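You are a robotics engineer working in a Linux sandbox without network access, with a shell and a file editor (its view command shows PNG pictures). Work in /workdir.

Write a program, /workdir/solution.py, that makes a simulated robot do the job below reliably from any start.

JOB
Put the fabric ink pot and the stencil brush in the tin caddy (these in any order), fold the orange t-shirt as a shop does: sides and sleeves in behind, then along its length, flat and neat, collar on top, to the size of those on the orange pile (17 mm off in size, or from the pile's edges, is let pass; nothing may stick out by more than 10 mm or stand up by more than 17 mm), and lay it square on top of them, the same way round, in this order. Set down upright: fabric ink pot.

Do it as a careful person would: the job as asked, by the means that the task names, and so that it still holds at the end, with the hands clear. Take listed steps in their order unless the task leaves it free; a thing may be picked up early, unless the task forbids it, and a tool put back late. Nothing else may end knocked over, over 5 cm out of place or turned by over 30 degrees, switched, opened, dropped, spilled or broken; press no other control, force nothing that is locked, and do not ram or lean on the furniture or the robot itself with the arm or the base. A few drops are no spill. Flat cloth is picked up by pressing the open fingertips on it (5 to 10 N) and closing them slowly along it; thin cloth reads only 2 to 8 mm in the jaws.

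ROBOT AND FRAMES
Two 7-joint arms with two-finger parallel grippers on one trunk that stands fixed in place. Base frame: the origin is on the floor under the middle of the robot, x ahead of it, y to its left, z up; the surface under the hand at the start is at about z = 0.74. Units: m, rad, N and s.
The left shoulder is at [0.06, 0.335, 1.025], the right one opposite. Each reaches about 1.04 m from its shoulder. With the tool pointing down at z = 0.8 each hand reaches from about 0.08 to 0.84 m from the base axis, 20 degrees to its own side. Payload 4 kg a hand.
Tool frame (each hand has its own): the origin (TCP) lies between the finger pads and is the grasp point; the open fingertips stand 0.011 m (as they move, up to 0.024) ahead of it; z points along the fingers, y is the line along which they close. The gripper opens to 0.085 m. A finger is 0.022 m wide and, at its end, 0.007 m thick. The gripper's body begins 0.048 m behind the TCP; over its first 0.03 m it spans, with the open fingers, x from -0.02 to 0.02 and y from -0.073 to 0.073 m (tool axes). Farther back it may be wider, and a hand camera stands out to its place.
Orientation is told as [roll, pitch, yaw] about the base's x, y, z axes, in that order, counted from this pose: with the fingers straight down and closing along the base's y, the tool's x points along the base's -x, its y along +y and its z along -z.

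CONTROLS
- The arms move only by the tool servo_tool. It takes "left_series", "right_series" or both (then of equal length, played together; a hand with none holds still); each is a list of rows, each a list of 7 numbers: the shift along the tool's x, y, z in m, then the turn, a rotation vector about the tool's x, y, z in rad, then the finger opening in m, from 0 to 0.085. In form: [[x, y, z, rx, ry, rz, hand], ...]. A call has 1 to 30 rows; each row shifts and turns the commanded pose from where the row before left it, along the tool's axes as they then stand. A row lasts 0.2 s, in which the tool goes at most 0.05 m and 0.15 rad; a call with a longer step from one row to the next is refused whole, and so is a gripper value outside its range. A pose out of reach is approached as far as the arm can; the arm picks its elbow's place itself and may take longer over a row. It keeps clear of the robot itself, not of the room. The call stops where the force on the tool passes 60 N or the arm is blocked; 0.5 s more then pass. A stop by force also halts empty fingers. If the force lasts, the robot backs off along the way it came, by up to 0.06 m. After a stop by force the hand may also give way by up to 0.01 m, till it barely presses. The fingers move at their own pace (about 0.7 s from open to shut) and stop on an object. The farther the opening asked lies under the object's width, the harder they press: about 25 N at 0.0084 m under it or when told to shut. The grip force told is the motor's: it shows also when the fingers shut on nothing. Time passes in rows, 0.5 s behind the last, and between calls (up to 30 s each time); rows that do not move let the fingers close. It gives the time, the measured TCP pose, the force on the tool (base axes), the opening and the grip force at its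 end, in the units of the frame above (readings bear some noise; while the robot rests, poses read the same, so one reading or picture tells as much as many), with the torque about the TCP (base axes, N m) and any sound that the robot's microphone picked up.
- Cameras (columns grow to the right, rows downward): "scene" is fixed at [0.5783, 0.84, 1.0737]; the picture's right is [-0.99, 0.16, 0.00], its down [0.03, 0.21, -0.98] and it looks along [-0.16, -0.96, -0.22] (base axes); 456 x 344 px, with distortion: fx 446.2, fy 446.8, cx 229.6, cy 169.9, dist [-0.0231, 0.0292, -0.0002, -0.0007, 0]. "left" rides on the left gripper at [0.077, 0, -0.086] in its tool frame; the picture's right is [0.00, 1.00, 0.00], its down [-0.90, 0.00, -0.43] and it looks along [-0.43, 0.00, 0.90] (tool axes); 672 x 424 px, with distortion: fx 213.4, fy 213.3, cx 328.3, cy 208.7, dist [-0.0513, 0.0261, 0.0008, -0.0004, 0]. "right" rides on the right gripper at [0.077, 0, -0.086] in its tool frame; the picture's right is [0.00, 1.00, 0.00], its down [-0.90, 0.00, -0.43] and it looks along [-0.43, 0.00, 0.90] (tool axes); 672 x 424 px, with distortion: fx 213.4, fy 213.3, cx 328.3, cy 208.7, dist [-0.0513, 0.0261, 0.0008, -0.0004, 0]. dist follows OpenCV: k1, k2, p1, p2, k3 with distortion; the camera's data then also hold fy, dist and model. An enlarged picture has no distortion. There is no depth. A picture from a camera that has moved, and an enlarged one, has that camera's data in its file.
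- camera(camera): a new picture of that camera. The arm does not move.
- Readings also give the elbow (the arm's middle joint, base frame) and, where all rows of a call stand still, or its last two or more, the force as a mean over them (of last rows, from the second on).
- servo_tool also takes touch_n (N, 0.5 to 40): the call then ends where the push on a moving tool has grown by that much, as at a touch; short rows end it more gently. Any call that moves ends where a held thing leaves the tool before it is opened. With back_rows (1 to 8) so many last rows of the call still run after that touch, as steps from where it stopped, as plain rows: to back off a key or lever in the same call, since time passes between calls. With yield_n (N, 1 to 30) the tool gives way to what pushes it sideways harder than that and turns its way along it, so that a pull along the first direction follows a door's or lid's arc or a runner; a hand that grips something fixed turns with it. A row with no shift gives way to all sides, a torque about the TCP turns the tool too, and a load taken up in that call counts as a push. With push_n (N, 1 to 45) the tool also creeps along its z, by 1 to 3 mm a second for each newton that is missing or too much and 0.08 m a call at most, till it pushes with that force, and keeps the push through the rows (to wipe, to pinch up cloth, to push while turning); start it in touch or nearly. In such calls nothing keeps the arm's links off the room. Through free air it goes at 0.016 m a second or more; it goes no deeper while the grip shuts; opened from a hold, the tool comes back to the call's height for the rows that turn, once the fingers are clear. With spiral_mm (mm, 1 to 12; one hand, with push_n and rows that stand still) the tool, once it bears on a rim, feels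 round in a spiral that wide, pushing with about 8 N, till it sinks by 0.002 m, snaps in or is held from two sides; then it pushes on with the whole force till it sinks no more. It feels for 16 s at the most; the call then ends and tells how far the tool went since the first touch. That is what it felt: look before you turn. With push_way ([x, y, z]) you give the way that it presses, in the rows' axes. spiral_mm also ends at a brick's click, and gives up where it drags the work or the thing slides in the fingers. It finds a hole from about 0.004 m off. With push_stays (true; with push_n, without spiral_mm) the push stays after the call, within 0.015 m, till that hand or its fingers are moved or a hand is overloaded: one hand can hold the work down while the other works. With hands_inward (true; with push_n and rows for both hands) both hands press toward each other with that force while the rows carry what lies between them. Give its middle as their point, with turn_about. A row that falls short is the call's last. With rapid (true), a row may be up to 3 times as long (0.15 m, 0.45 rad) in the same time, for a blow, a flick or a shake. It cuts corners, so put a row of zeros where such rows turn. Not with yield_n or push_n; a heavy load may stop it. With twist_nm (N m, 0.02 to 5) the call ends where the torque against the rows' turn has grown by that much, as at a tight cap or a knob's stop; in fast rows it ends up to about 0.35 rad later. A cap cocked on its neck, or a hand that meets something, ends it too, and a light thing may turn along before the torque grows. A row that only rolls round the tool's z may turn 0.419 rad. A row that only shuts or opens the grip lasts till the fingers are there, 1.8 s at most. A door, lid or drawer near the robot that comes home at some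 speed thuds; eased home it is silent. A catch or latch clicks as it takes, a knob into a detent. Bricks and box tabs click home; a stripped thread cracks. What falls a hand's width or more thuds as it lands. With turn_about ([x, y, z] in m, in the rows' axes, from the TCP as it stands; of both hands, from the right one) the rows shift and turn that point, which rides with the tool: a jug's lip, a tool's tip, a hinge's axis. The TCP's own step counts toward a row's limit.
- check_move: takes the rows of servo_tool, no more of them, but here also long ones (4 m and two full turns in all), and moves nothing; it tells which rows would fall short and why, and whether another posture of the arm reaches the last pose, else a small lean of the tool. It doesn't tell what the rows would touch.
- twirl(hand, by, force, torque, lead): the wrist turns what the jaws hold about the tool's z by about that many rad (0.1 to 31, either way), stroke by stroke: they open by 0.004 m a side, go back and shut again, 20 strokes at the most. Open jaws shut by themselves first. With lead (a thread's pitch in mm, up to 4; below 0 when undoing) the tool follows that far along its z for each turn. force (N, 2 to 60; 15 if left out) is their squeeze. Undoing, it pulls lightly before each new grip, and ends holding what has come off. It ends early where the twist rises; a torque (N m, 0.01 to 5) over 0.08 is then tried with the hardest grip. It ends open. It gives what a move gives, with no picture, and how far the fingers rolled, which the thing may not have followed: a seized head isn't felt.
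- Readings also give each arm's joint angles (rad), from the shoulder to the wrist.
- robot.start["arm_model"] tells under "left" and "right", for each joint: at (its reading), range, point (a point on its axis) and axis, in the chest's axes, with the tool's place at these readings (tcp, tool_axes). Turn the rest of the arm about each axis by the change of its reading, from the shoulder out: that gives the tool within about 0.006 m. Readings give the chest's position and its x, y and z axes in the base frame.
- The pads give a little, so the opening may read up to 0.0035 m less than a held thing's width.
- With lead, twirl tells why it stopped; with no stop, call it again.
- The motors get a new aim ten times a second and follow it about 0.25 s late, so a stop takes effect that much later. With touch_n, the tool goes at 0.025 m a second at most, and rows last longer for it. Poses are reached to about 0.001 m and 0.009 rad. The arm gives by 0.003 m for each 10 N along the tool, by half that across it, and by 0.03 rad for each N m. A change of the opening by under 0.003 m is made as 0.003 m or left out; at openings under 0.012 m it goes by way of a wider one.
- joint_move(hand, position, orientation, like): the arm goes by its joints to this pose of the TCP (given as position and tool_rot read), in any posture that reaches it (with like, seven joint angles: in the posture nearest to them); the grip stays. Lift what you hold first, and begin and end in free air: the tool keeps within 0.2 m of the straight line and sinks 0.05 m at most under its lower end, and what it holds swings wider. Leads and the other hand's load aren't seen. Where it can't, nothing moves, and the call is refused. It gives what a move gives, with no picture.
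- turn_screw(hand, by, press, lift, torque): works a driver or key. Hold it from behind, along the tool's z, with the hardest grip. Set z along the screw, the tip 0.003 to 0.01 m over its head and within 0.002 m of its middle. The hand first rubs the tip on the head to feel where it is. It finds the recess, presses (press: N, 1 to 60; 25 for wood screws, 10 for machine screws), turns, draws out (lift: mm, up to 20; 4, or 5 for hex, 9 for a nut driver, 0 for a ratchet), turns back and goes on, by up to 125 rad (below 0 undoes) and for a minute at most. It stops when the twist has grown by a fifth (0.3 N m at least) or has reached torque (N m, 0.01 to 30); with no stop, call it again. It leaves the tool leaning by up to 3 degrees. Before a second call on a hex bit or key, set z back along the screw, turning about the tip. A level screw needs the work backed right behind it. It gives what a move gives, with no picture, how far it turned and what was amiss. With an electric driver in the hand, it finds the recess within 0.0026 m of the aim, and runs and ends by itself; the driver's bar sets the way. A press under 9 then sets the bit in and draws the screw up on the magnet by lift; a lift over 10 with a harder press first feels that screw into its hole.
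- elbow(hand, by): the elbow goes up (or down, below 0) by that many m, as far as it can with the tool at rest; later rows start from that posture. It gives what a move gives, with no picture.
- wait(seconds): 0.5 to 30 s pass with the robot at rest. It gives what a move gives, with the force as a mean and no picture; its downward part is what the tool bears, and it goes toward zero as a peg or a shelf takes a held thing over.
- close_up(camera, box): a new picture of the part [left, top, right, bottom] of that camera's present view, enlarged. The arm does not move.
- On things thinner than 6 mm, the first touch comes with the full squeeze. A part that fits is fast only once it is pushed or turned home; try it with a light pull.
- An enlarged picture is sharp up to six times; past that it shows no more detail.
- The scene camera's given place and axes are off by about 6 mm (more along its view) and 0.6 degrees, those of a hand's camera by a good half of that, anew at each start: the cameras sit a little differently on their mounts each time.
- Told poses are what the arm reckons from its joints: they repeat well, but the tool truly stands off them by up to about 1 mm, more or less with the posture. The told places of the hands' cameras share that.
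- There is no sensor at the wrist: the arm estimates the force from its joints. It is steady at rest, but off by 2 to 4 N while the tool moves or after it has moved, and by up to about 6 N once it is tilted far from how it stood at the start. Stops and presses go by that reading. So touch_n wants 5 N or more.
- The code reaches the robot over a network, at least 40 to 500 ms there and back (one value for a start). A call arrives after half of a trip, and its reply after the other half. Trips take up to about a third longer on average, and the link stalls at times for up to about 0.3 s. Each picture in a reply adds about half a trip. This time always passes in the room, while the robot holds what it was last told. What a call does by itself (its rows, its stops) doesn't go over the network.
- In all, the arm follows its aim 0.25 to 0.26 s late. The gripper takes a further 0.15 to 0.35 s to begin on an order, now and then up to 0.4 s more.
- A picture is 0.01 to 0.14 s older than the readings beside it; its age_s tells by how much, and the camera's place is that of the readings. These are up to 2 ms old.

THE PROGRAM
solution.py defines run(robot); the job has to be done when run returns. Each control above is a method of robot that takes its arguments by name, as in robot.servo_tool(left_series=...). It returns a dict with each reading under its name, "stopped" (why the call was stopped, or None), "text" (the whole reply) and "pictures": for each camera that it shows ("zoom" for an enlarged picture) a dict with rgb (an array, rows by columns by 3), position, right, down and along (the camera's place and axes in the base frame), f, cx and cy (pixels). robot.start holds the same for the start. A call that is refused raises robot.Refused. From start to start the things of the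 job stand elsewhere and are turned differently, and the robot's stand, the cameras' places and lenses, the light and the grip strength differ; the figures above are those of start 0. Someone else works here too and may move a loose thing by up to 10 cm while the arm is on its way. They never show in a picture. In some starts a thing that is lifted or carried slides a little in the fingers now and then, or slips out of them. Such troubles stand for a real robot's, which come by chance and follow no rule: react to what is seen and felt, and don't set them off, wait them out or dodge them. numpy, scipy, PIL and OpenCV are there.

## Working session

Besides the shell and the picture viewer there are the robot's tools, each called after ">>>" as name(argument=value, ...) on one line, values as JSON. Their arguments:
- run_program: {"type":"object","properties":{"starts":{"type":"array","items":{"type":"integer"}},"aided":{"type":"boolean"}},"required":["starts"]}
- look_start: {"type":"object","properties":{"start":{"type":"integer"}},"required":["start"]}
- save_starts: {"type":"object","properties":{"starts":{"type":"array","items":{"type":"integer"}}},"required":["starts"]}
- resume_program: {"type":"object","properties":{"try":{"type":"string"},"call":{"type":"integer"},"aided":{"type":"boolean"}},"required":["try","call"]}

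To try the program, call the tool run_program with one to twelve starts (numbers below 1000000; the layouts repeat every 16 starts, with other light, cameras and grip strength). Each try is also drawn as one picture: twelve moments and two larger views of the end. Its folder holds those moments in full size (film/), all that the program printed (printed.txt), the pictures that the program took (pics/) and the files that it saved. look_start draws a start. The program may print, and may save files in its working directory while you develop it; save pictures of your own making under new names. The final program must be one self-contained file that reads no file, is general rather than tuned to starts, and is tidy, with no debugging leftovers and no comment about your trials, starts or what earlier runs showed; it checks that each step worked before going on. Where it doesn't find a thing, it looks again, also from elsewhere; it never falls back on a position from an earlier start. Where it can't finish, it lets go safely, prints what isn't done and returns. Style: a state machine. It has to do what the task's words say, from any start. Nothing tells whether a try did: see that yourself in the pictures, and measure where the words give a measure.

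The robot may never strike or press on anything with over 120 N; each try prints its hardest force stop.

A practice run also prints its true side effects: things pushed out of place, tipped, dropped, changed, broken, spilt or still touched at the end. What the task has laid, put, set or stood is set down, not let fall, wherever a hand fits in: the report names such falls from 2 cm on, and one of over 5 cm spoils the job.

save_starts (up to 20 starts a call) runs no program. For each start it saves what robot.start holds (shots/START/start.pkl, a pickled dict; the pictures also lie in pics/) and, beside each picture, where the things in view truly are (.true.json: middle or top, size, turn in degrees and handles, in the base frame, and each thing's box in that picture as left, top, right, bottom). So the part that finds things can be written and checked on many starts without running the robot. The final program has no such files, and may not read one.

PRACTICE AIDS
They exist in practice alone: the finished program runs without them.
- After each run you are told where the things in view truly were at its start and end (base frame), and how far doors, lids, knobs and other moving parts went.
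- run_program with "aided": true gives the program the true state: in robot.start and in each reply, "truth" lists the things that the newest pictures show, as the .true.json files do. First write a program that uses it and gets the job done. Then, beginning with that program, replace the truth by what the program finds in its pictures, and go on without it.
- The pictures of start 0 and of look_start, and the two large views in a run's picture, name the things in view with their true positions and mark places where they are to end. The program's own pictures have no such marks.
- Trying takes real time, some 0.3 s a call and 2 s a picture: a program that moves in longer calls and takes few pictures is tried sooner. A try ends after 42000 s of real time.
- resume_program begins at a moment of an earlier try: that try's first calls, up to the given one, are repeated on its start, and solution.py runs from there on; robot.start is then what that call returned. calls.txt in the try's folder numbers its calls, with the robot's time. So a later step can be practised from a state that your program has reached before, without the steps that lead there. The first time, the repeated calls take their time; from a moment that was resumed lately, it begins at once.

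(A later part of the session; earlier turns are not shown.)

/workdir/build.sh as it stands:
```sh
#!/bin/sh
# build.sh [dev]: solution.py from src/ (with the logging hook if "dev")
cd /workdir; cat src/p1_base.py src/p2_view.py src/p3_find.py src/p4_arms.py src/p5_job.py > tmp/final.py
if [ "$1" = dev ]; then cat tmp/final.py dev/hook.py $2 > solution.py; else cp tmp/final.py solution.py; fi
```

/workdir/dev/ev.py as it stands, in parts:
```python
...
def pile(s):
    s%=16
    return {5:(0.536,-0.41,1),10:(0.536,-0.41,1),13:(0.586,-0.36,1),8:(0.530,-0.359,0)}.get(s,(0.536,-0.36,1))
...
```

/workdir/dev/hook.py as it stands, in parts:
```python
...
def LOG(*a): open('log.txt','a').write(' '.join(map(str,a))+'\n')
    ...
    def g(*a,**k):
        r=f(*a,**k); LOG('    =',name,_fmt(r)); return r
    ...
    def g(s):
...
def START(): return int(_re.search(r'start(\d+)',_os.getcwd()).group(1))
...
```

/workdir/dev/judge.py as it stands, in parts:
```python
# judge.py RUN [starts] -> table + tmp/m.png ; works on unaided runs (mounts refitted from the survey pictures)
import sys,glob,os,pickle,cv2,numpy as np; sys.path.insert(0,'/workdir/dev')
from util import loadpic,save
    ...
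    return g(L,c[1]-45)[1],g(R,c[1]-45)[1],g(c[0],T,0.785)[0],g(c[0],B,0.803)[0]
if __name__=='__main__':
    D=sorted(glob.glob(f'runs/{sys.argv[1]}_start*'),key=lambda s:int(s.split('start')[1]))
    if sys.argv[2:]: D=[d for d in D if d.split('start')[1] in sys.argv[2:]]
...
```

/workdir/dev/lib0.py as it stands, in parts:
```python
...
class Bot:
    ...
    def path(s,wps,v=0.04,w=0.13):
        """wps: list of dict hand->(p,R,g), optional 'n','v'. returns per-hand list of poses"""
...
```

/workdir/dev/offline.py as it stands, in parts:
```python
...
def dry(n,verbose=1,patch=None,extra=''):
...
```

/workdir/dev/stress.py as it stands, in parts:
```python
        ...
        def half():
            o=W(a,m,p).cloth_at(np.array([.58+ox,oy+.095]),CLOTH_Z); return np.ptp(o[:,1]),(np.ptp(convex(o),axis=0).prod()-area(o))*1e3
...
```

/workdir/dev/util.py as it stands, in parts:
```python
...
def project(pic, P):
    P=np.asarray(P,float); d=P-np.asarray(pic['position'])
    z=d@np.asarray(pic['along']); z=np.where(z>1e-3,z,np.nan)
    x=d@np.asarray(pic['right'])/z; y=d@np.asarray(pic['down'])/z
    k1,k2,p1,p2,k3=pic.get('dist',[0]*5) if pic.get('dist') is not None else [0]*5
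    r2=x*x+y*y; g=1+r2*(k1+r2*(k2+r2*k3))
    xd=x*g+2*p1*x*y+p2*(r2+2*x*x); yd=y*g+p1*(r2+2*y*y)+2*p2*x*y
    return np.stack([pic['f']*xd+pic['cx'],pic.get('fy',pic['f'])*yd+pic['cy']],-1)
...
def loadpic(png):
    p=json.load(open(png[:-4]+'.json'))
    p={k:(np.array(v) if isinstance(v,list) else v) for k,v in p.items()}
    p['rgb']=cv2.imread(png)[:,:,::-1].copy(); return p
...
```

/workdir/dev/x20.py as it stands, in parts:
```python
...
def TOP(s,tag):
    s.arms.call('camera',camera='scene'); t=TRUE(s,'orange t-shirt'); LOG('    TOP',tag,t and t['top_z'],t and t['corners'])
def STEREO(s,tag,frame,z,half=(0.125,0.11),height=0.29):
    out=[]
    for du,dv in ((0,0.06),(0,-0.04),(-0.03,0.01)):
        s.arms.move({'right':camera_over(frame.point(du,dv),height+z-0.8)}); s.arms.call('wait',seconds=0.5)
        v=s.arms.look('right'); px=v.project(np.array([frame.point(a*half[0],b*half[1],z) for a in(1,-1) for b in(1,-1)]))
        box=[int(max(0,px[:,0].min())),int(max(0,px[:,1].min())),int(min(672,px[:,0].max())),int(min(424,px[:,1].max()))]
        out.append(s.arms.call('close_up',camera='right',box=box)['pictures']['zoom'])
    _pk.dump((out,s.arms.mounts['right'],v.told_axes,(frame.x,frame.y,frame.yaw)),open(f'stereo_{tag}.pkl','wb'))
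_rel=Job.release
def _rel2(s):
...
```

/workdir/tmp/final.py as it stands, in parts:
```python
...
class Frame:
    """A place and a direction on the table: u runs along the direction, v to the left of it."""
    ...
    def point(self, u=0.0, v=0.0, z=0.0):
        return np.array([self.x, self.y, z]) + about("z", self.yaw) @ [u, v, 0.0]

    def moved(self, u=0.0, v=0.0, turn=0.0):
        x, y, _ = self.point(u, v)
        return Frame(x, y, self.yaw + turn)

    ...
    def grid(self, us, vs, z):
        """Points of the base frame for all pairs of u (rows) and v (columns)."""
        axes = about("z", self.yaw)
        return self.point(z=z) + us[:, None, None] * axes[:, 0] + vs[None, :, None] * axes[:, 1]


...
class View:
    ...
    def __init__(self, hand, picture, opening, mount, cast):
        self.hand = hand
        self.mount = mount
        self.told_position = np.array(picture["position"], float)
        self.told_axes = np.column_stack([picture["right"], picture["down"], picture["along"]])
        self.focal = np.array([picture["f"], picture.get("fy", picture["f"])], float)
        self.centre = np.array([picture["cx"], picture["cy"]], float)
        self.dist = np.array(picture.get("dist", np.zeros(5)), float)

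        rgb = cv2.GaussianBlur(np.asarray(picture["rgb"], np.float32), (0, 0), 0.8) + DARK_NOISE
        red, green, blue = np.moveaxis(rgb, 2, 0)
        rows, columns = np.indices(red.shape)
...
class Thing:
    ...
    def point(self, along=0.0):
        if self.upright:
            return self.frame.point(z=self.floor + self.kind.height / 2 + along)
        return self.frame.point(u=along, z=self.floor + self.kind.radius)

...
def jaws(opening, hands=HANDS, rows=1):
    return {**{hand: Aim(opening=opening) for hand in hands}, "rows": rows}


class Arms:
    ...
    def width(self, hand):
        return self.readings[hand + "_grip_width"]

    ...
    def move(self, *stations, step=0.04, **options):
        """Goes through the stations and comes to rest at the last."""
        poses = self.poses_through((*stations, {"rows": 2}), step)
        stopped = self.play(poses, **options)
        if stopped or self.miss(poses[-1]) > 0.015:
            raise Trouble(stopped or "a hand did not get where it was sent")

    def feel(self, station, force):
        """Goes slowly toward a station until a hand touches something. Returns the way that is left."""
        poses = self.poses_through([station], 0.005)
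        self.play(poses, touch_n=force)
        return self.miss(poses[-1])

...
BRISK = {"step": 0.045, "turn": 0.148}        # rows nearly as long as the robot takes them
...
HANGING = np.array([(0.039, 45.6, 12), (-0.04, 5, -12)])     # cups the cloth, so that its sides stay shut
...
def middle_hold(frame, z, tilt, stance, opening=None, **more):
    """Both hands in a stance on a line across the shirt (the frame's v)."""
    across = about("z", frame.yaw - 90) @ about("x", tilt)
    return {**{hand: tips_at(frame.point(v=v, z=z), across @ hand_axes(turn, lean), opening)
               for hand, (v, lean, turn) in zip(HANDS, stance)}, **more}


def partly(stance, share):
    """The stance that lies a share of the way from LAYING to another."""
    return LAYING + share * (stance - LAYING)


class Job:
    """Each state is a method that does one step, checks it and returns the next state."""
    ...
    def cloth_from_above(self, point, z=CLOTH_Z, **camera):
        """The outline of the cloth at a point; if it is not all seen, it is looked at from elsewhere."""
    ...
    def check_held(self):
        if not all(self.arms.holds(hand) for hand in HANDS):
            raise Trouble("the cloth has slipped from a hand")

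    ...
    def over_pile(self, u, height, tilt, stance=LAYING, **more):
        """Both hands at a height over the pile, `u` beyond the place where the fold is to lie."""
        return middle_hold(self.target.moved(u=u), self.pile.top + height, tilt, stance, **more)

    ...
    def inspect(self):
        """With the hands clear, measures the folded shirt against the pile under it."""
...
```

View /workdir/tmp/m.png

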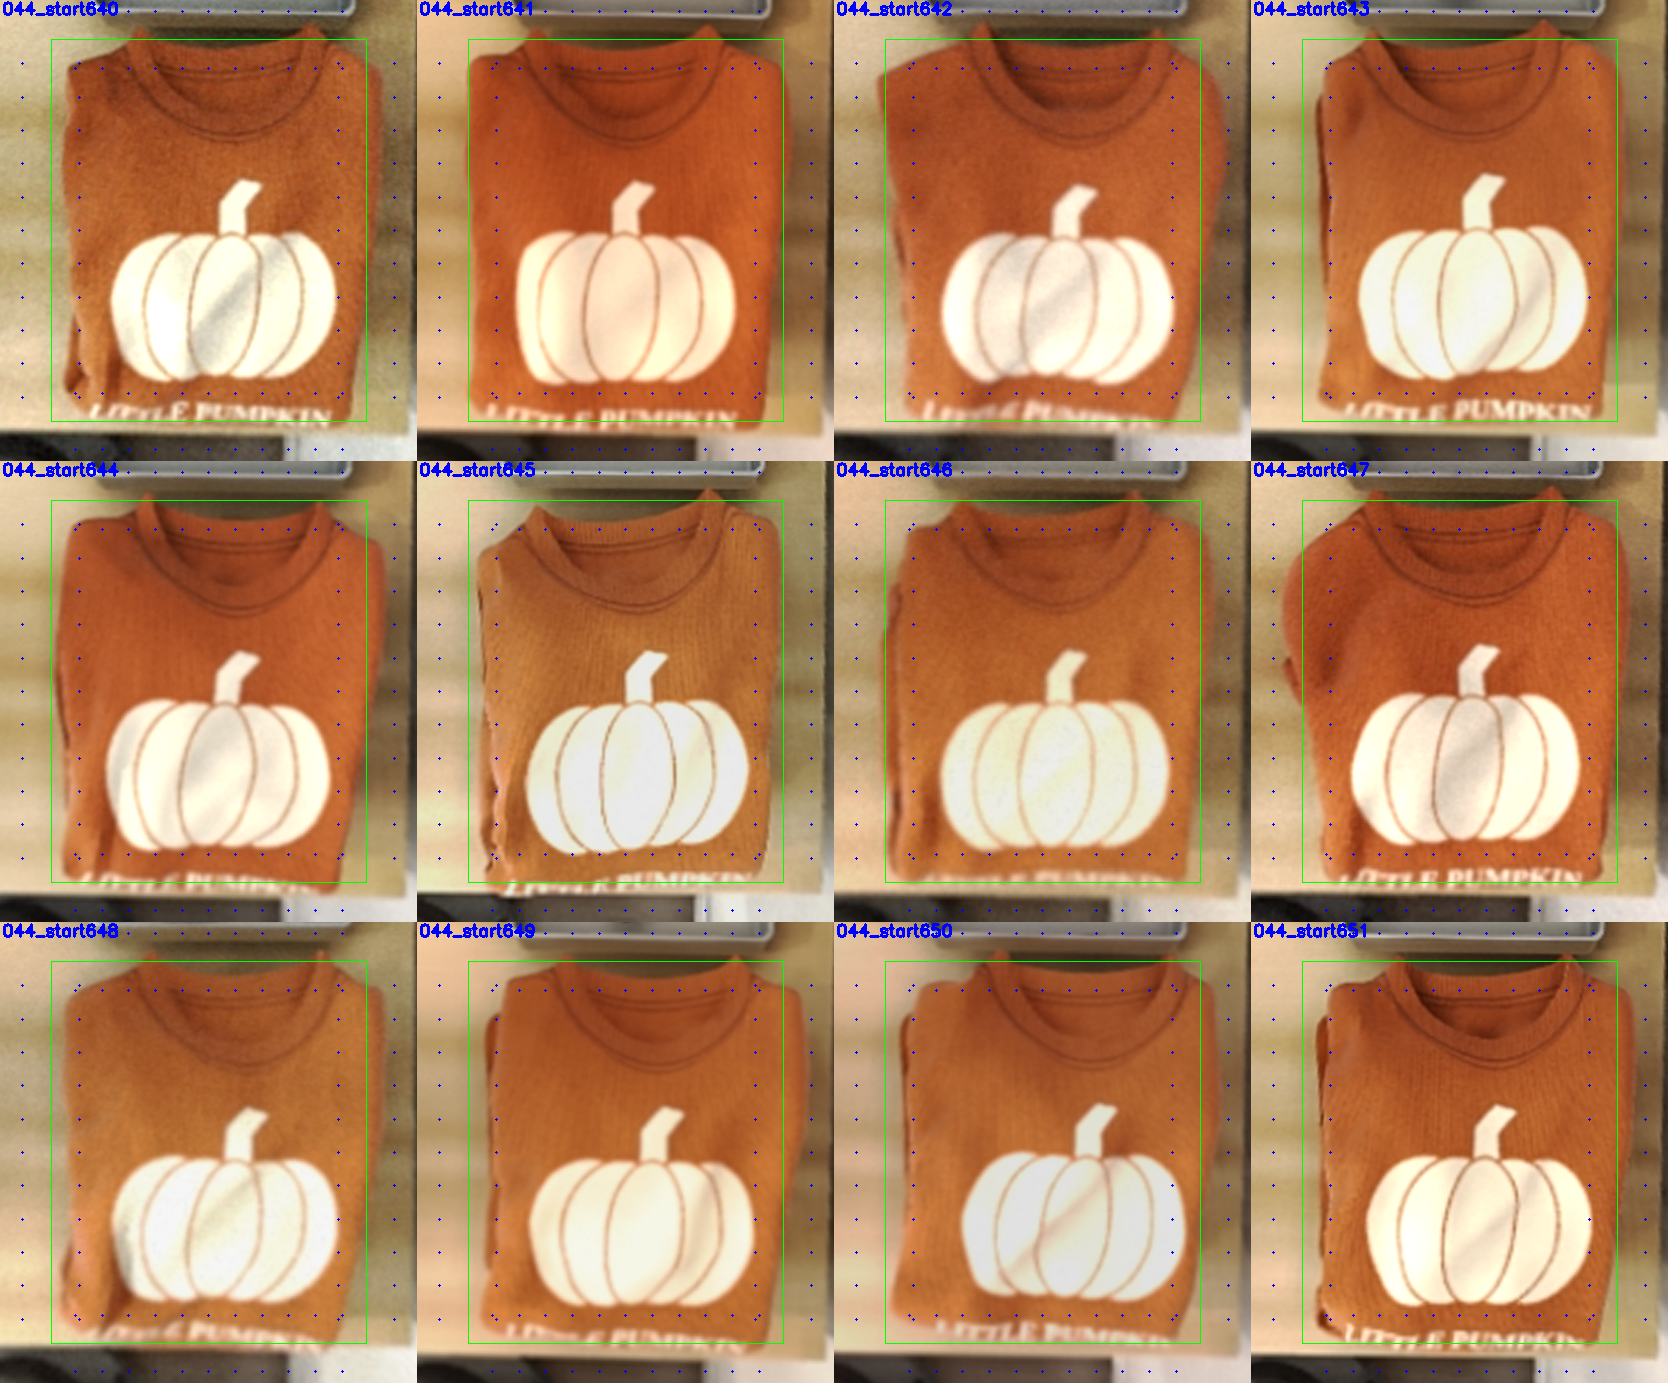

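```bash
cd /workdir && cat > dev/stereo.py <<'E'
# stereo.py RUN TAG -> tmp/h.png height maps (mm over the pile)
import sys,glob,pickle,re,cv2,numpy as np; sys.path.insert(0,'/workdir/dev')
from judge import *
def hmap(d,tag,z0=0.782,lo=0,hi=50,res=0.001,half=(0.125,0.11)):
    pics,m,told,fr=pickle.load(open(f'{d}/stereo_{tag}.pkl','rb')); P=Frame(*fr)
    Rm=told@cv2.Rodrigues(m[:3])[0]@told.T; sh=told@m[3:]
    us=np.arange(half[0],-half[0],-res); vs=np.arange(half[1],-half[1],-res); zs=np.arange(lo,hi+.1,1.0)
    G=[cv2.GaussianBlur(np.asarray(p['rgb'],np.float32).mean(2),(0,0),0.7) for p in pics]; G=[np.log(g+8) for g in G]; C=[]
    def warp(p,g,z):
        A=Rm@np.column_stack([p['right'],p['down'],p['along']]); q=(P.grid(us,vs,z)-(np.array(p['position'])+sh))@A
        px=(q[...,:2]/q[...,2:]*p['f']+[p['cx'],p['cy']]).astype(np.float32); return cv2.remap(g,px[...,0],px[...,1],cv2.INTER_LINEAR)
    B=lambda a,s:cv2.GaussianBlur(a,(0,0),s)
    for z in zs:
        W=[warp(p,g,z0+z/1e3) for p,g in zip(pics,G)]; W=[w-B(w,4) for w in W]; W=[w/np.sqrt(B(w*w,3)+2e-5) for w in W]
        C.append(B(W[0]*W[1]+W[0]*W[2]+W[1]*W[2],5)/3)
    C=np.array(C); H=zs[C.argmax(0)]; conf=C.max(0)
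    im=warp(pics[2],np.asarray(pics[2]['rgb']),z0+0.026)
    return cv2.medianBlur(H.astype(np.uint8),7),conf,im,us,vs
if __name__=='__main__':
    T=[];A=[]
    for d in sorted(glob.glob(f'runs/{sys.argv[1]}_start*')):
        try: H,conf,im,us,vs=hmap(d,sys.argv[2])
        except Exception as e: print(d,e); continue
        ok=(im[...,0].astype(float)>1.45*im[...,1])|(im.min(2)>150); inner=(np.abs(us)[:,None]<0.11)&(np.abs(vs)[None]<0.085)&(conf>0.25)
        Hm=np.where(inner,H,0); i,j=np.unravel_index(cv2.GaussianBlur(Hm.astype(np.float32),(0,0),3).argmax(),H.shape)
        print(d[5:],'max',H[i,j],'at u %.0f v %.0f'%(us[i]*1e3,vs[j]*1e3),'median',np.median(H[inner]),'conf %.2f'%np.median(conf))
        c=cv2.applyColorMap(np.clip((H.astype(float)-12)*255/32,0,255).astype(np.uint8),cv2.COLORMAP_TURBO); c[conf<0.2]=128
        c=cv2.resize(c,None,fx=1.3,fy=1.3); cv2.putText(c,d[-3:],(2,14),0,0.5,(255,255,255),2); T.append(c); A.append(np.where(conf>0.25,H,np.nan))
    M=np.nanmedian(A,0); print(np.round(M[15:-10:20,20:-10:20]).astype(int))
    T+=[np.zeros_like(T[0])]*(-len(T)%4); cv2.imwrite('tmp/h.png',np.vstack([np.hstack(T[i:i+4]) for i in range(0,len(T),4)]))
E
python3 dev/stereo.py 044 a 2>&1 | grep -v Warn
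```

```text
  M=np.nanmedian(A,0); print(np.round(M[15:-10:20,20:-10:20]).astype(int))
  M=np.nanmedian(A,0); print(np.round(M[15:-10:20,20:-10:20]).astype(int))
044_start640 max 36 at u 8 v 50 median 29.0 conf 0.44
044_start641 max 41 at u -20 v 52 median 27.0 conf 0.47
044_start642 max 43 at u -15 v 74 median 30.0 conf 0.43
044_start643 max 42 at u 3 v 38 median 31.0 conf 0.41
044_start644 max 40 at u -8 v 72 median 29.0 conf 0.48
044_start645 max 44 at u -11 v 70 median 28.0 conf 0.40
044_start646 max 40 at u 71 v 11 median 26.0 conf 0.43
044_start647 max 44 at u -22 v 76 median 28.0 conf 0.39
044_start648 max 45 at u -12 v 74 median 31.0 conf 0.43
044_start649 max 38 at u 9 v -23 median 29.0 conf 0.47
044_start650 max 36 at u -4 v 75 median 27.0 conf 0.51
044_start651 max 44 at u 15 v 38 median 29.0 conf 0.46
[[                  11 -9223372036854775808 -9223372036854775808
  -9223372036854775808 -9223372036854775808 -9223372036854775808
  -9223372036854775808 -9223372036854775808 -9223372036854775808
  -9223372036854775808]
 [                  15                    8                    7
                     8                    3                    4
                     4                   11                   12
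                    11]
 [                  20                   17                   20
                    19                   18                   15
                    18                   18                   24
                    17]
 [                  26                   31                   32
                    30                   26                   26
                    28                   28                   29
                    29]
 [                  28                   36                   36
                    35                   34                   32
                    32                   32                   32
                    33]
 [                  32                   38                   38
                    36                   32                   32
                    30                   30                   32
                    24]
 [                  32                   39                   40
                    36                   31                   28
                    24                   28                   32
                    46]
 [                  34                   38                   34
                    33                   31                   26
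                    25                   26                   31
                    10]
 [                  32                   34                   31
                    31                   28                   26
                    26                   25                   27
                     9]
 [                  24                   29                   28
                    28                   25                   27
                    27                   28                   27
                    14]
 [                  20                   30                   26
                    28                   24                   23
                    22                   21                   25
                    12]
 [                  16                   24                   28
                    25                   22                   21
                    23                   26                   25
                    47]]
```

View /workdir/tmp/h.png

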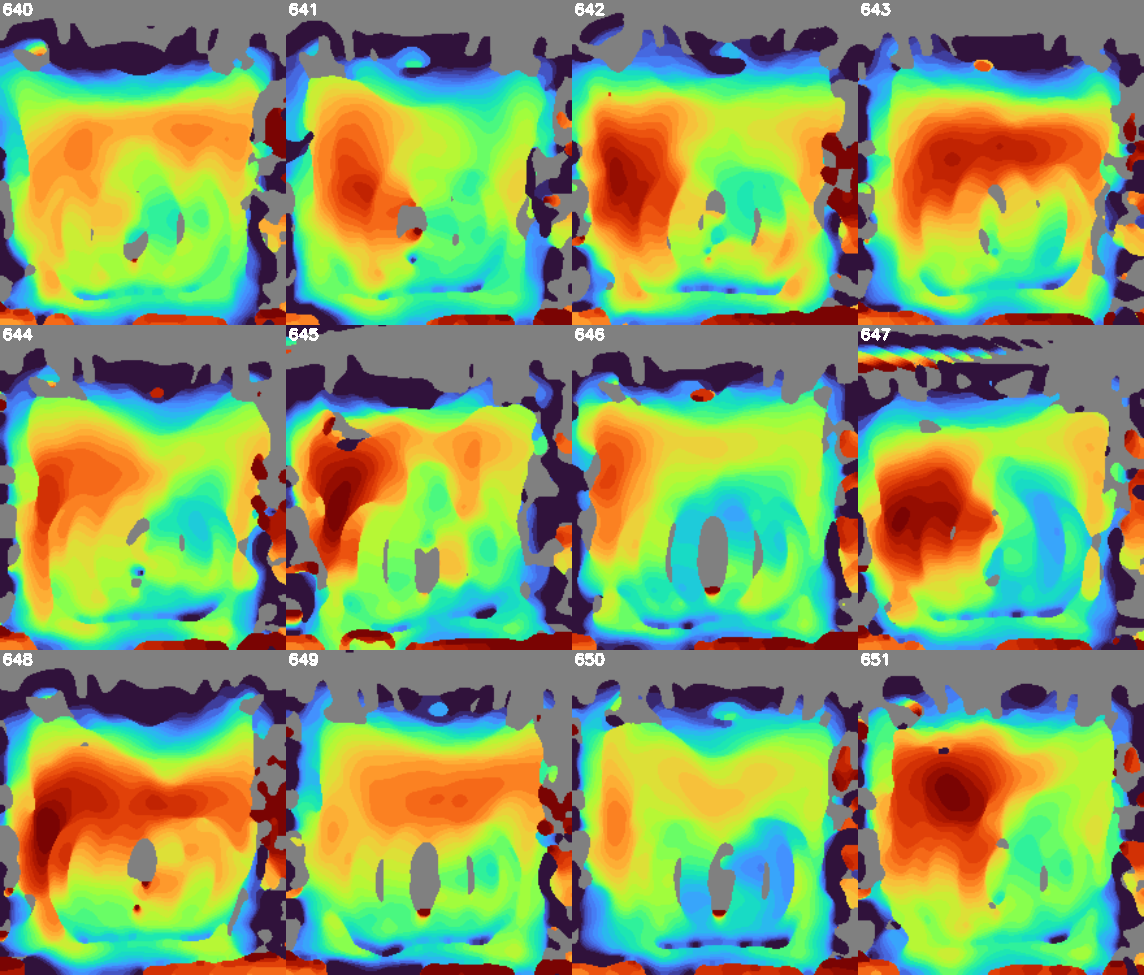

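```bash
cd /workdir; cat > tmp/z.py <<'E'
import sys,glob,cv2,json,numpy as np; sys.path.insert(0,'dev')
from util import *; from ev import pile
T=[]
for a in sys.argv[1:]:
    r,s=a.split(':'); f=[g for g in sorted(glob.glob(f'runs/{r}_start{s}/pics/*zoom*.png')) if json.load(open(g[:-4]+'.json'))['position'][1]>0.3][-1]
    p=loadpic(f); x,y,_=pile(int(s)); q=project(p,np.array([[x+a,y+b,z] for a in(-.125,.125) for b in(-.09,.1) for z in(.765,.83)]))
    x0,y0=np.maximum(q.min(0),0).astype(int); x1,y1=q.max(0).astype(int); im=p['rgb'][y0:y1,x0:x1,::-1]
    im=cv2.resize(im,(640,int(640*im.shape[0]/im.shape[1])),interpolation=cv2.INTER_CUBIC)[:260]; im=np.pad(im,((0,260-im.shape[0]),(0,0),(0,0)))
    cv2.putText(im,a,(3,15),0,0.6,(255,0,0),2); T.append(im)
T+=[np.zeros_like(T[0])]*(-len(T)%2)
cv2.imwrite('tmp/z.png',np.vstack([np.hstack(T[i:i+2]) for i in range(0,len(T),2)]))
E
python3 tmp/z.py 044:645 044:640 044:647 044:649 044:648 044:650 044:651 044:646
```

```text
(no output)
```

View /workdir/tmp/z.png

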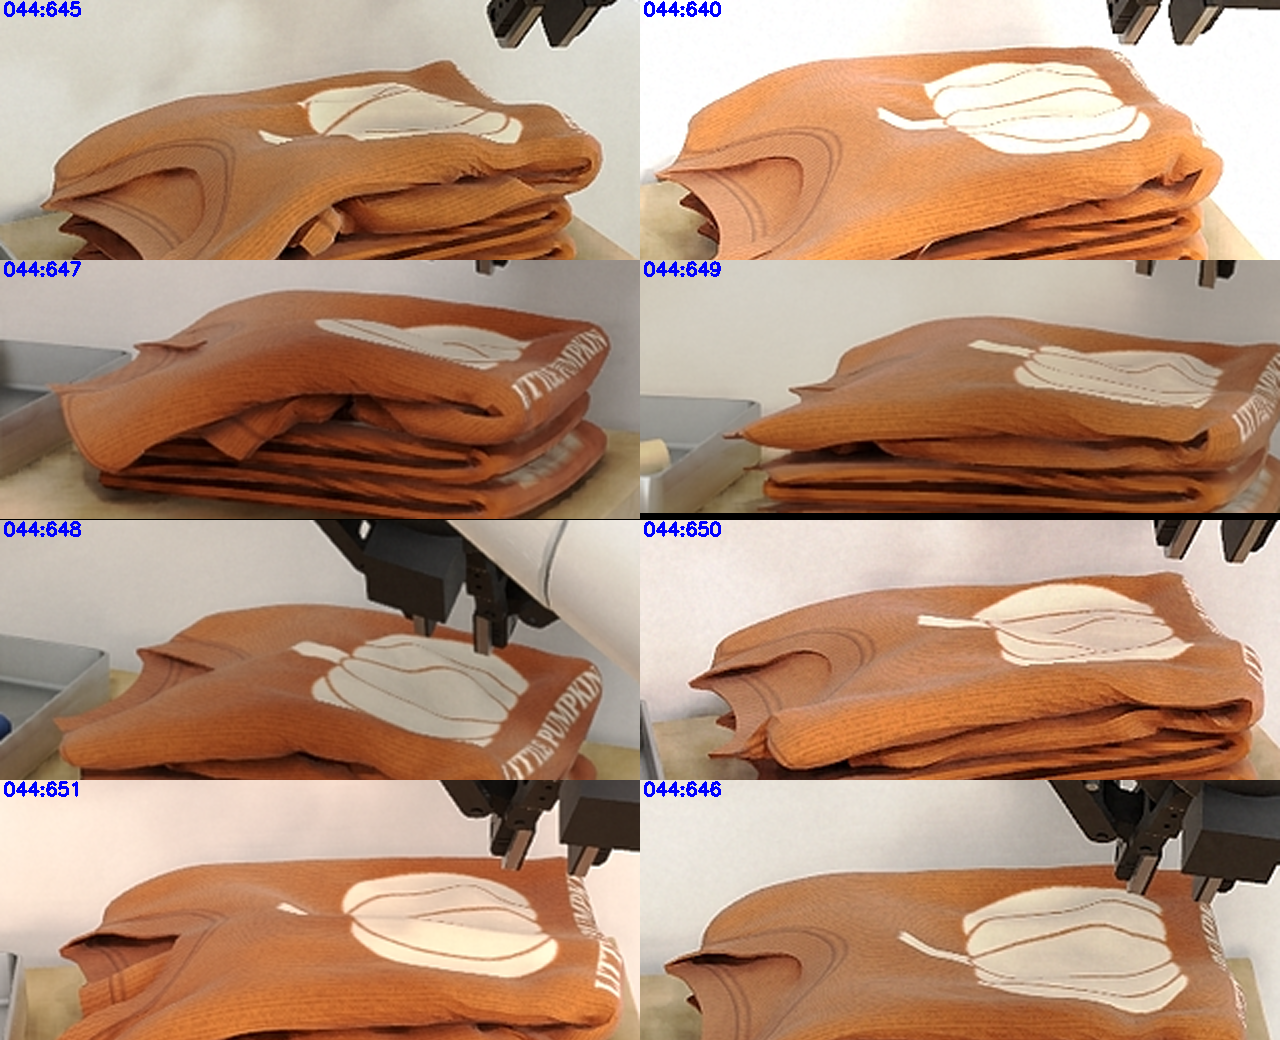

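```bash
cd /workdir; python3 - <<'E'
s=open('dev/x20.py').read()
st=s[s.index('def TOP'):s.index('_rel=Job.release')]
open('dev/x21.py','w').write('\n\n'+st+'''
V={'drag':0}
def turn_onto_pile(self):
    D=0.015*(1+V['drag']); pile, top = self.pile.frame, self.pile.top
    self.arms.move(middle_hold(pile.moved(0.045, 0.002, 62), top + 0.21, -10, partly(HANGING, 0.6), **BRISK),
                   middle_hold(pile.moved(0.085+D/2, 0.011, 30), top + 0.222, 10, HANGING, **BRISK),
                   self.over_pile(0.2+D, 0.218, 26, HANGING, **BRISK),
                   self.over_pile(0.155+D, 0.163, 24, partly(HANGING, 0.8)),
                   self.over_pile(0.025+D/2, 0.043, 17, partly(HANGING, 0.1)), self.over_pile(0.0, 0.02, 15), step=0.028)
    self.check_held()
    if 'LOG' in globals(): LOG('    HELD',self.arms.width('left'),self.arms.width('right'))
    return self.release
Job.turn_onto_pile=turn_onto_pile
def release(s):
    def pat(u,height,**more): return s.over_pile(u,height,5,np.array([(0.056,42,0),(-0.073,20,0)]),opening=0.025,**more)
    s.arms.move(jaws(0.03), s.over_pile(-0.023, 0.073, 15, step=0.02), pat(0.008,0.073)); TOP(s,'released')
    for u in (0.085,0.125,0.105):
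        s.arms.move(pat(u,0.06),{'left':pat(u,0.04)['left']}); s.arms.feel({'left':pat(u,0.0)['left']},force=12); s.arms.move(pat(u,0.06))
        TOP(s,f'u{u}')
    s.arms.move(pat(0.1,0.09))
    s.to_do.remove("fold the t-shirt")
    try: s.inspect()
    except Trouble as e: print('inspect',e)
    STEREO(s,'a',s.pile.frame,0.81)
    s.cloth_from_above(s.pile.frame.point(), s.pile.top + 0.012, height=0.41)
Job.release=release
#RUN
def run(robot):
    V['drag']=START()%2; LOG('VAR',V)
    Job(robot).run()
''')
E
./build.sh dev dev/x21.py && cat > tmp/t21.py <<'E'
import sys; sys.path.insert(0,'/workdir/dev')
import offline
x=open('dev/x21.py').read().split('#RUN')[0]+"\nV['drag']=1\nTOP=STEREO=lambda *a:None\n"
for n in (0,5,13): offline.dry(n,extra=x)
E
python3 tmp/t21.py | grep -v pinch_first
```

```text
  draw_onto_pile t=212 arm=0.152 | l [ 0.9  1.  -0.7  1.   1.5  0.9 -1.9] r [ 0.1  0.7 -0.1  1.4  0.5  1.1 -0.5]
  turn_onto_pile t=218 arm=0.157 grip=0.018 rq6=0.124 | l [ 0.4  1.1 -0.9  1.6  1.9  0.3 -0.8] r [ 0.1  0.4  0.3  2.3  0.2  0.1 -1.7]
  release        t=220 armgrip=0.078 rq6=0.124 step=0.403 | l [ 0.3  1.1 -1.1  1.4  1.1  0.5 -0. ] r [ 0.3  0.4  0.4  2.1  0.3  0.6 -1.8]
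  release        t=222 armgrip=0.078 | l [ 0.3  1.3 -1.2  1.2  1.1  0.6  0.3] r [ 0.3  0.6  0.3  1.8  0.3  0.7 -1.8]
  release        t=226 armgrip=0.078 | l [ 0.3  1.3 -1.2  1.2  1.1  0.6  0.3] r [ 0.3  0.6  0.3  1.8  0.3  0.7 -1.8]
  release        t=228 armgrip=0.078 | l [ 0.3  1.4 -1.3  1.1  1.   0.7  0.4] r [ 0.2  0.6  0.3  1.7  0.2  0.8 -1.7]
  release        t=231 armgrip=0.078 | l [ 0.3  1.3 -1.3  1.   1.   0.7  0.4] r [ 0.2  0.6  0.3  1.7  0.2  0.8 -1.7]
  release        t=233 armgrip=0.078 | l [ 0.3  1.3 -1.2  1.1  1.1  0.6  0.3] r [ 0.3  0.6  0.3  1.8  0.2  0.7 -1.7]
  release        t=237 armgrip=0.078 | l [ 0.3  1.3 -1.2  1.1  1.   0.7  0.3] r [ 0.3  0.6  0.3  1.8  0.2  0.7 -1.7]
  release        t=238 armgrip=0.078 | l [ 0.3  1.3 -1.3  1.1  1.   0.7  0.3] r [ 0.3  0.5  0.3  1.7  0.2  0.8 -1.7]
layout 0 t=246 ['r90/15', 'r51/15']
  draw_onto_pile t=211 arm=0.138 | l [ 1.   1.1 -0.6  0.8  1.3  0.9 -1.7] r [-0.   0.6 -0.1  1.4  0.5  1.1 -0.5]
  turn_onto_pile t=217 arm=0.139 grip=0.018 rq6=0.120 | l [ 0.6  1.1 -0.7  1.4  1.6  0.2 -0.6] r [-0.1  0.4  0.2  2.3  0.1  0.1 -1.4]
  release        t=219 armgrip=0.078 rq6=0.120 step=0.308 | l [ 0.4  1.2 -1.1  1.3  1.1  0.5  0. ] r [ 0.2  0.4  0.4  2.1  0.3  0.6 -1.7]
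  release        t=221 armgrip=0.078 | l [ 0.4  1.3 -1.2  1.   1.   0.6  0.3] r [ 0.1  0.6  0.3  1.8  0.3  0.7 -1.7]
  release        t=224 armgrip=0.078 | l [ 0.4  1.3 -1.2  1.   1.   0.7  0.3] r [ 0.1  0.6  0.3  1.8  0.3  0.7 -1.7]
  release        t=226 armgrip=0.078 | l [ 0.4  1.4 -1.3  0.9  1.   0.7  0.5] r [ 0.1  0.6  0.3  1.7  0.2  0.7 -1.6]
  release        t=230 armgrip=0.078 | l [ 0.4  1.4 -1.3  0.9  1.   0.8  0.5] r [ 0.1  0.6  0.3  1.7  0.2  0.7 -1.6]
  release        t=231 armgrip=0.078 | l [ 0.4  1.4 -1.2  1.   1.   0.7  0.4] r [ 0.1  0.6  0.3  1.8  0.2  0.7 -1.6]
  release        t=235 armgrip=0.078 | l [ 0.4  1.3 -1.2  0.9  1.   0.7  0.4] r [ 0.1  0.6  0.3  1.8  0.2  0.7 -1.6]
  release        t=237 armgrip=0.078 | l [ 0.4  1.3 -1.3  0.9  1.   0.8  0.4] r [ 0.1  0.5  0.3  1.7  0.3  0.8 -1.6]
layout 5 t=245 ['r90/15', 'r47/15']
  draw_onto_pile t=243 arm=0.148 | l [ 0.8  1.1 -0.6  0.9  1.4  0.8 -1.7] r [ 0.1  0.8 -0.1  1.2  0.5  1.2 -0.5]
  turn_onto_pile t=249 arm=0.142 grip=0.018 step=0.305 | l [ 0.4  1.1 -0.8  1.5  1.5  0.2 -0.3] r [ 0.1  0.5  0.2  2.2  0.2  0.2 -1.7]
  release        t=252 armgrip=0.078 | l [ 0.3  1.2 -1.2  1.3  1.1  0.6  0.2] r [ 0.3  0.5  0.3  1.9  0.3  0.7 -1.8]
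  release        t=253 armgrip=0.078 | l [ 0.3  1.4 -1.3  1.   1.   0.7  0.5] r [ 0.2  0.7  0.3  1.7  0.2  0.8 -1.7]
  release        t=257 armgrip=0.078 | l [ 0.3  1.3 -1.3  1.   1.   0.7  0.5] r [ 0.2  0.7  0.3  1.7  0.2  0.8 -1.7]
  release        t=259 armgrip=0.078 | l [ 0.3  1.4 -1.3  0.8  1.   0.8  0.6] r [ 0.2  0.7  0.3  1.5  0.2  0.9 -1.7]
  release        t=263 armgrip=0.078 | l [ 0.3  1.4 -1.3  0.8  1.   0.8  0.6] r [ 0.2  0.7  0.3  1.5  0.2  0.9 -1.7]
  release        t=264 armgrip=0.078 | l [ 0.3  1.4 -1.3  0.9  1.   0.8  0.5] r [ 0.2  0.7  0.3  1.6  0.2  0.8 -1.7]
  release        t=268 armgrip=0.078 | l [ 0.3  1.4 -1.3  0.9  1.   0.8  0.5] r [ 0.2  0.7  0.3  1.6  0.2  0.8 -1.7]
  release        t=269 armgrip=0.078 | l [ 0.3  1.3 -1.3  0.9  1.   0.8  0.5] r [ 0.2  0.6  0.3  1.6  0.2  0.9 -1.7]
layout 13 t=277 ['r90/15', 'l-17/15', 'r-25/15']
```

```bash
cd /workdir && sed -i 's/(-0.073,20,0)/(-0.052,10,0)/' dev/x21.py && ./build.sh dev dev/x21.py && python3 tmp/t21.py | grep -v pinch_first | cut -c1-120
```

```text
  draw_onto_pile t=212 arm=0.152 | l [ 0.9  1.  -0.7  1.   1.5  0.9 -1.9] r [ 0.1  0.7 -0.1  1.4  0.5  1.1 -0.5]
  turn_onto_pile t=218 arm=0.157 grip=0.018 rq6=0.124 | l [ 0.4  1.1 -0.9  1.6  1.9  0.3 -0.8] r [ 0.1  0.4  0.3  2.3  0
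  release        t=220 rq6=0.124 step=0.403 | l [ 0.3  1.1 -1.1  1.4  1.1  0.5 -0. ] r [ 0.1  0.4  0.2  2.1  0.2  0.6 -1
layout 0 t=246 ['r90/15', 'r51/15']
  draw_onto_pile t=211 arm=0.138 | l [ 1.   1.1 -0.6  0.8  1.3  0.9 -1.7] r [-0.   0.6 -0.1  1.4  0.5  1.1 -0.5]
  turn_onto_pile t=217 arm=0.139 grip=0.018 rq6=0.120 | l [ 0.6  1.1 -0.7  1.4  1.6  0.2 -0.6] r [-0.1  0.4  0.2  2.3  0
  release        t=219 rq6=0.120 step=0.308 | l [ 0.4  1.2 -1.1  1.3  1.1  0.5  0. ] r [-0.1  0.4  0.2  2.   0.1  0.6 -1
layout 5 t=245 ['r90/15', 'r47/15']
  draw_onto_pile t=243 arm=0.148 | l [ 0.8  1.1 -0.6  0.9  1.4  0.8 -1.7] r [ 0.1  0.8 -0.1  1.2  0.5  1.2 -0.5]
  turn_onto_pile t=249 arm=0.142 grip=0.018 step=0.305 | l [ 0.4  1.1 -0.8  1.5  1.5  0.2 -0.3] r [ 0.1  0.5  0.2  2.2  
layout 13 t=277 ['r90/15', 'l-17/15', 'r-25/15']
```

```bash
cd /workdir && sed -i 's/s.over_pile(u,height,5,/s.over_pile(u,height,12 if u<0.05 else 3,/' dev/x21.py && ./build.sh dev dev/x21.py && python3 tmp/t21.py | grep -v pinch_first | cut -c1-70; ls runs | tail -1
```

```text
  draw_onto_pile t=212 arm=0.152 | l [ 0.9  1.  -0.7  1.   1.5  0.9 -1
  turn_onto_pile t=218 arm=0.157 grip=0.018 rq6=0.124 | l [ 0.4  1.1 -
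  release        t=220 rq6=0.124 step=0.418 | l [ 0.4  1.  -0.9  1.5  
layout 0 t=246 ['r90/15', 'r51/15']
  draw_onto_pile t=211 arm=0.138 | l [ 1.   1.1 -0.6  0.8  1.3  0.9 -1
  turn_onto_pile t=217 arm=0.139 grip=0.018 rq6=0.120 | l [ 0.6  1.1 -
  release        t=219 rq6=0.120 step=0.322 | l [ 0.5  1.1 -0.9  1.4  
layout 5 t=245 ['r90/15', 'r47/15']
  draw_onto_pile t=243 arm=0.148 | l [ 0.8  1.1 -0.6  0.9  1.4  0.8 -1
  turn_onto_pile t=249 arm=0.142 grip=0.018 step=0.305 | l [ 0.4  1.1 
  release        t=251 step=0.306 | l [ 0.3  1.1 -1.   1.4  1.2  0.5  
layout 13 t=277 ['r90/15', 'l-17/15', 'r-25/15']
044_start651
```

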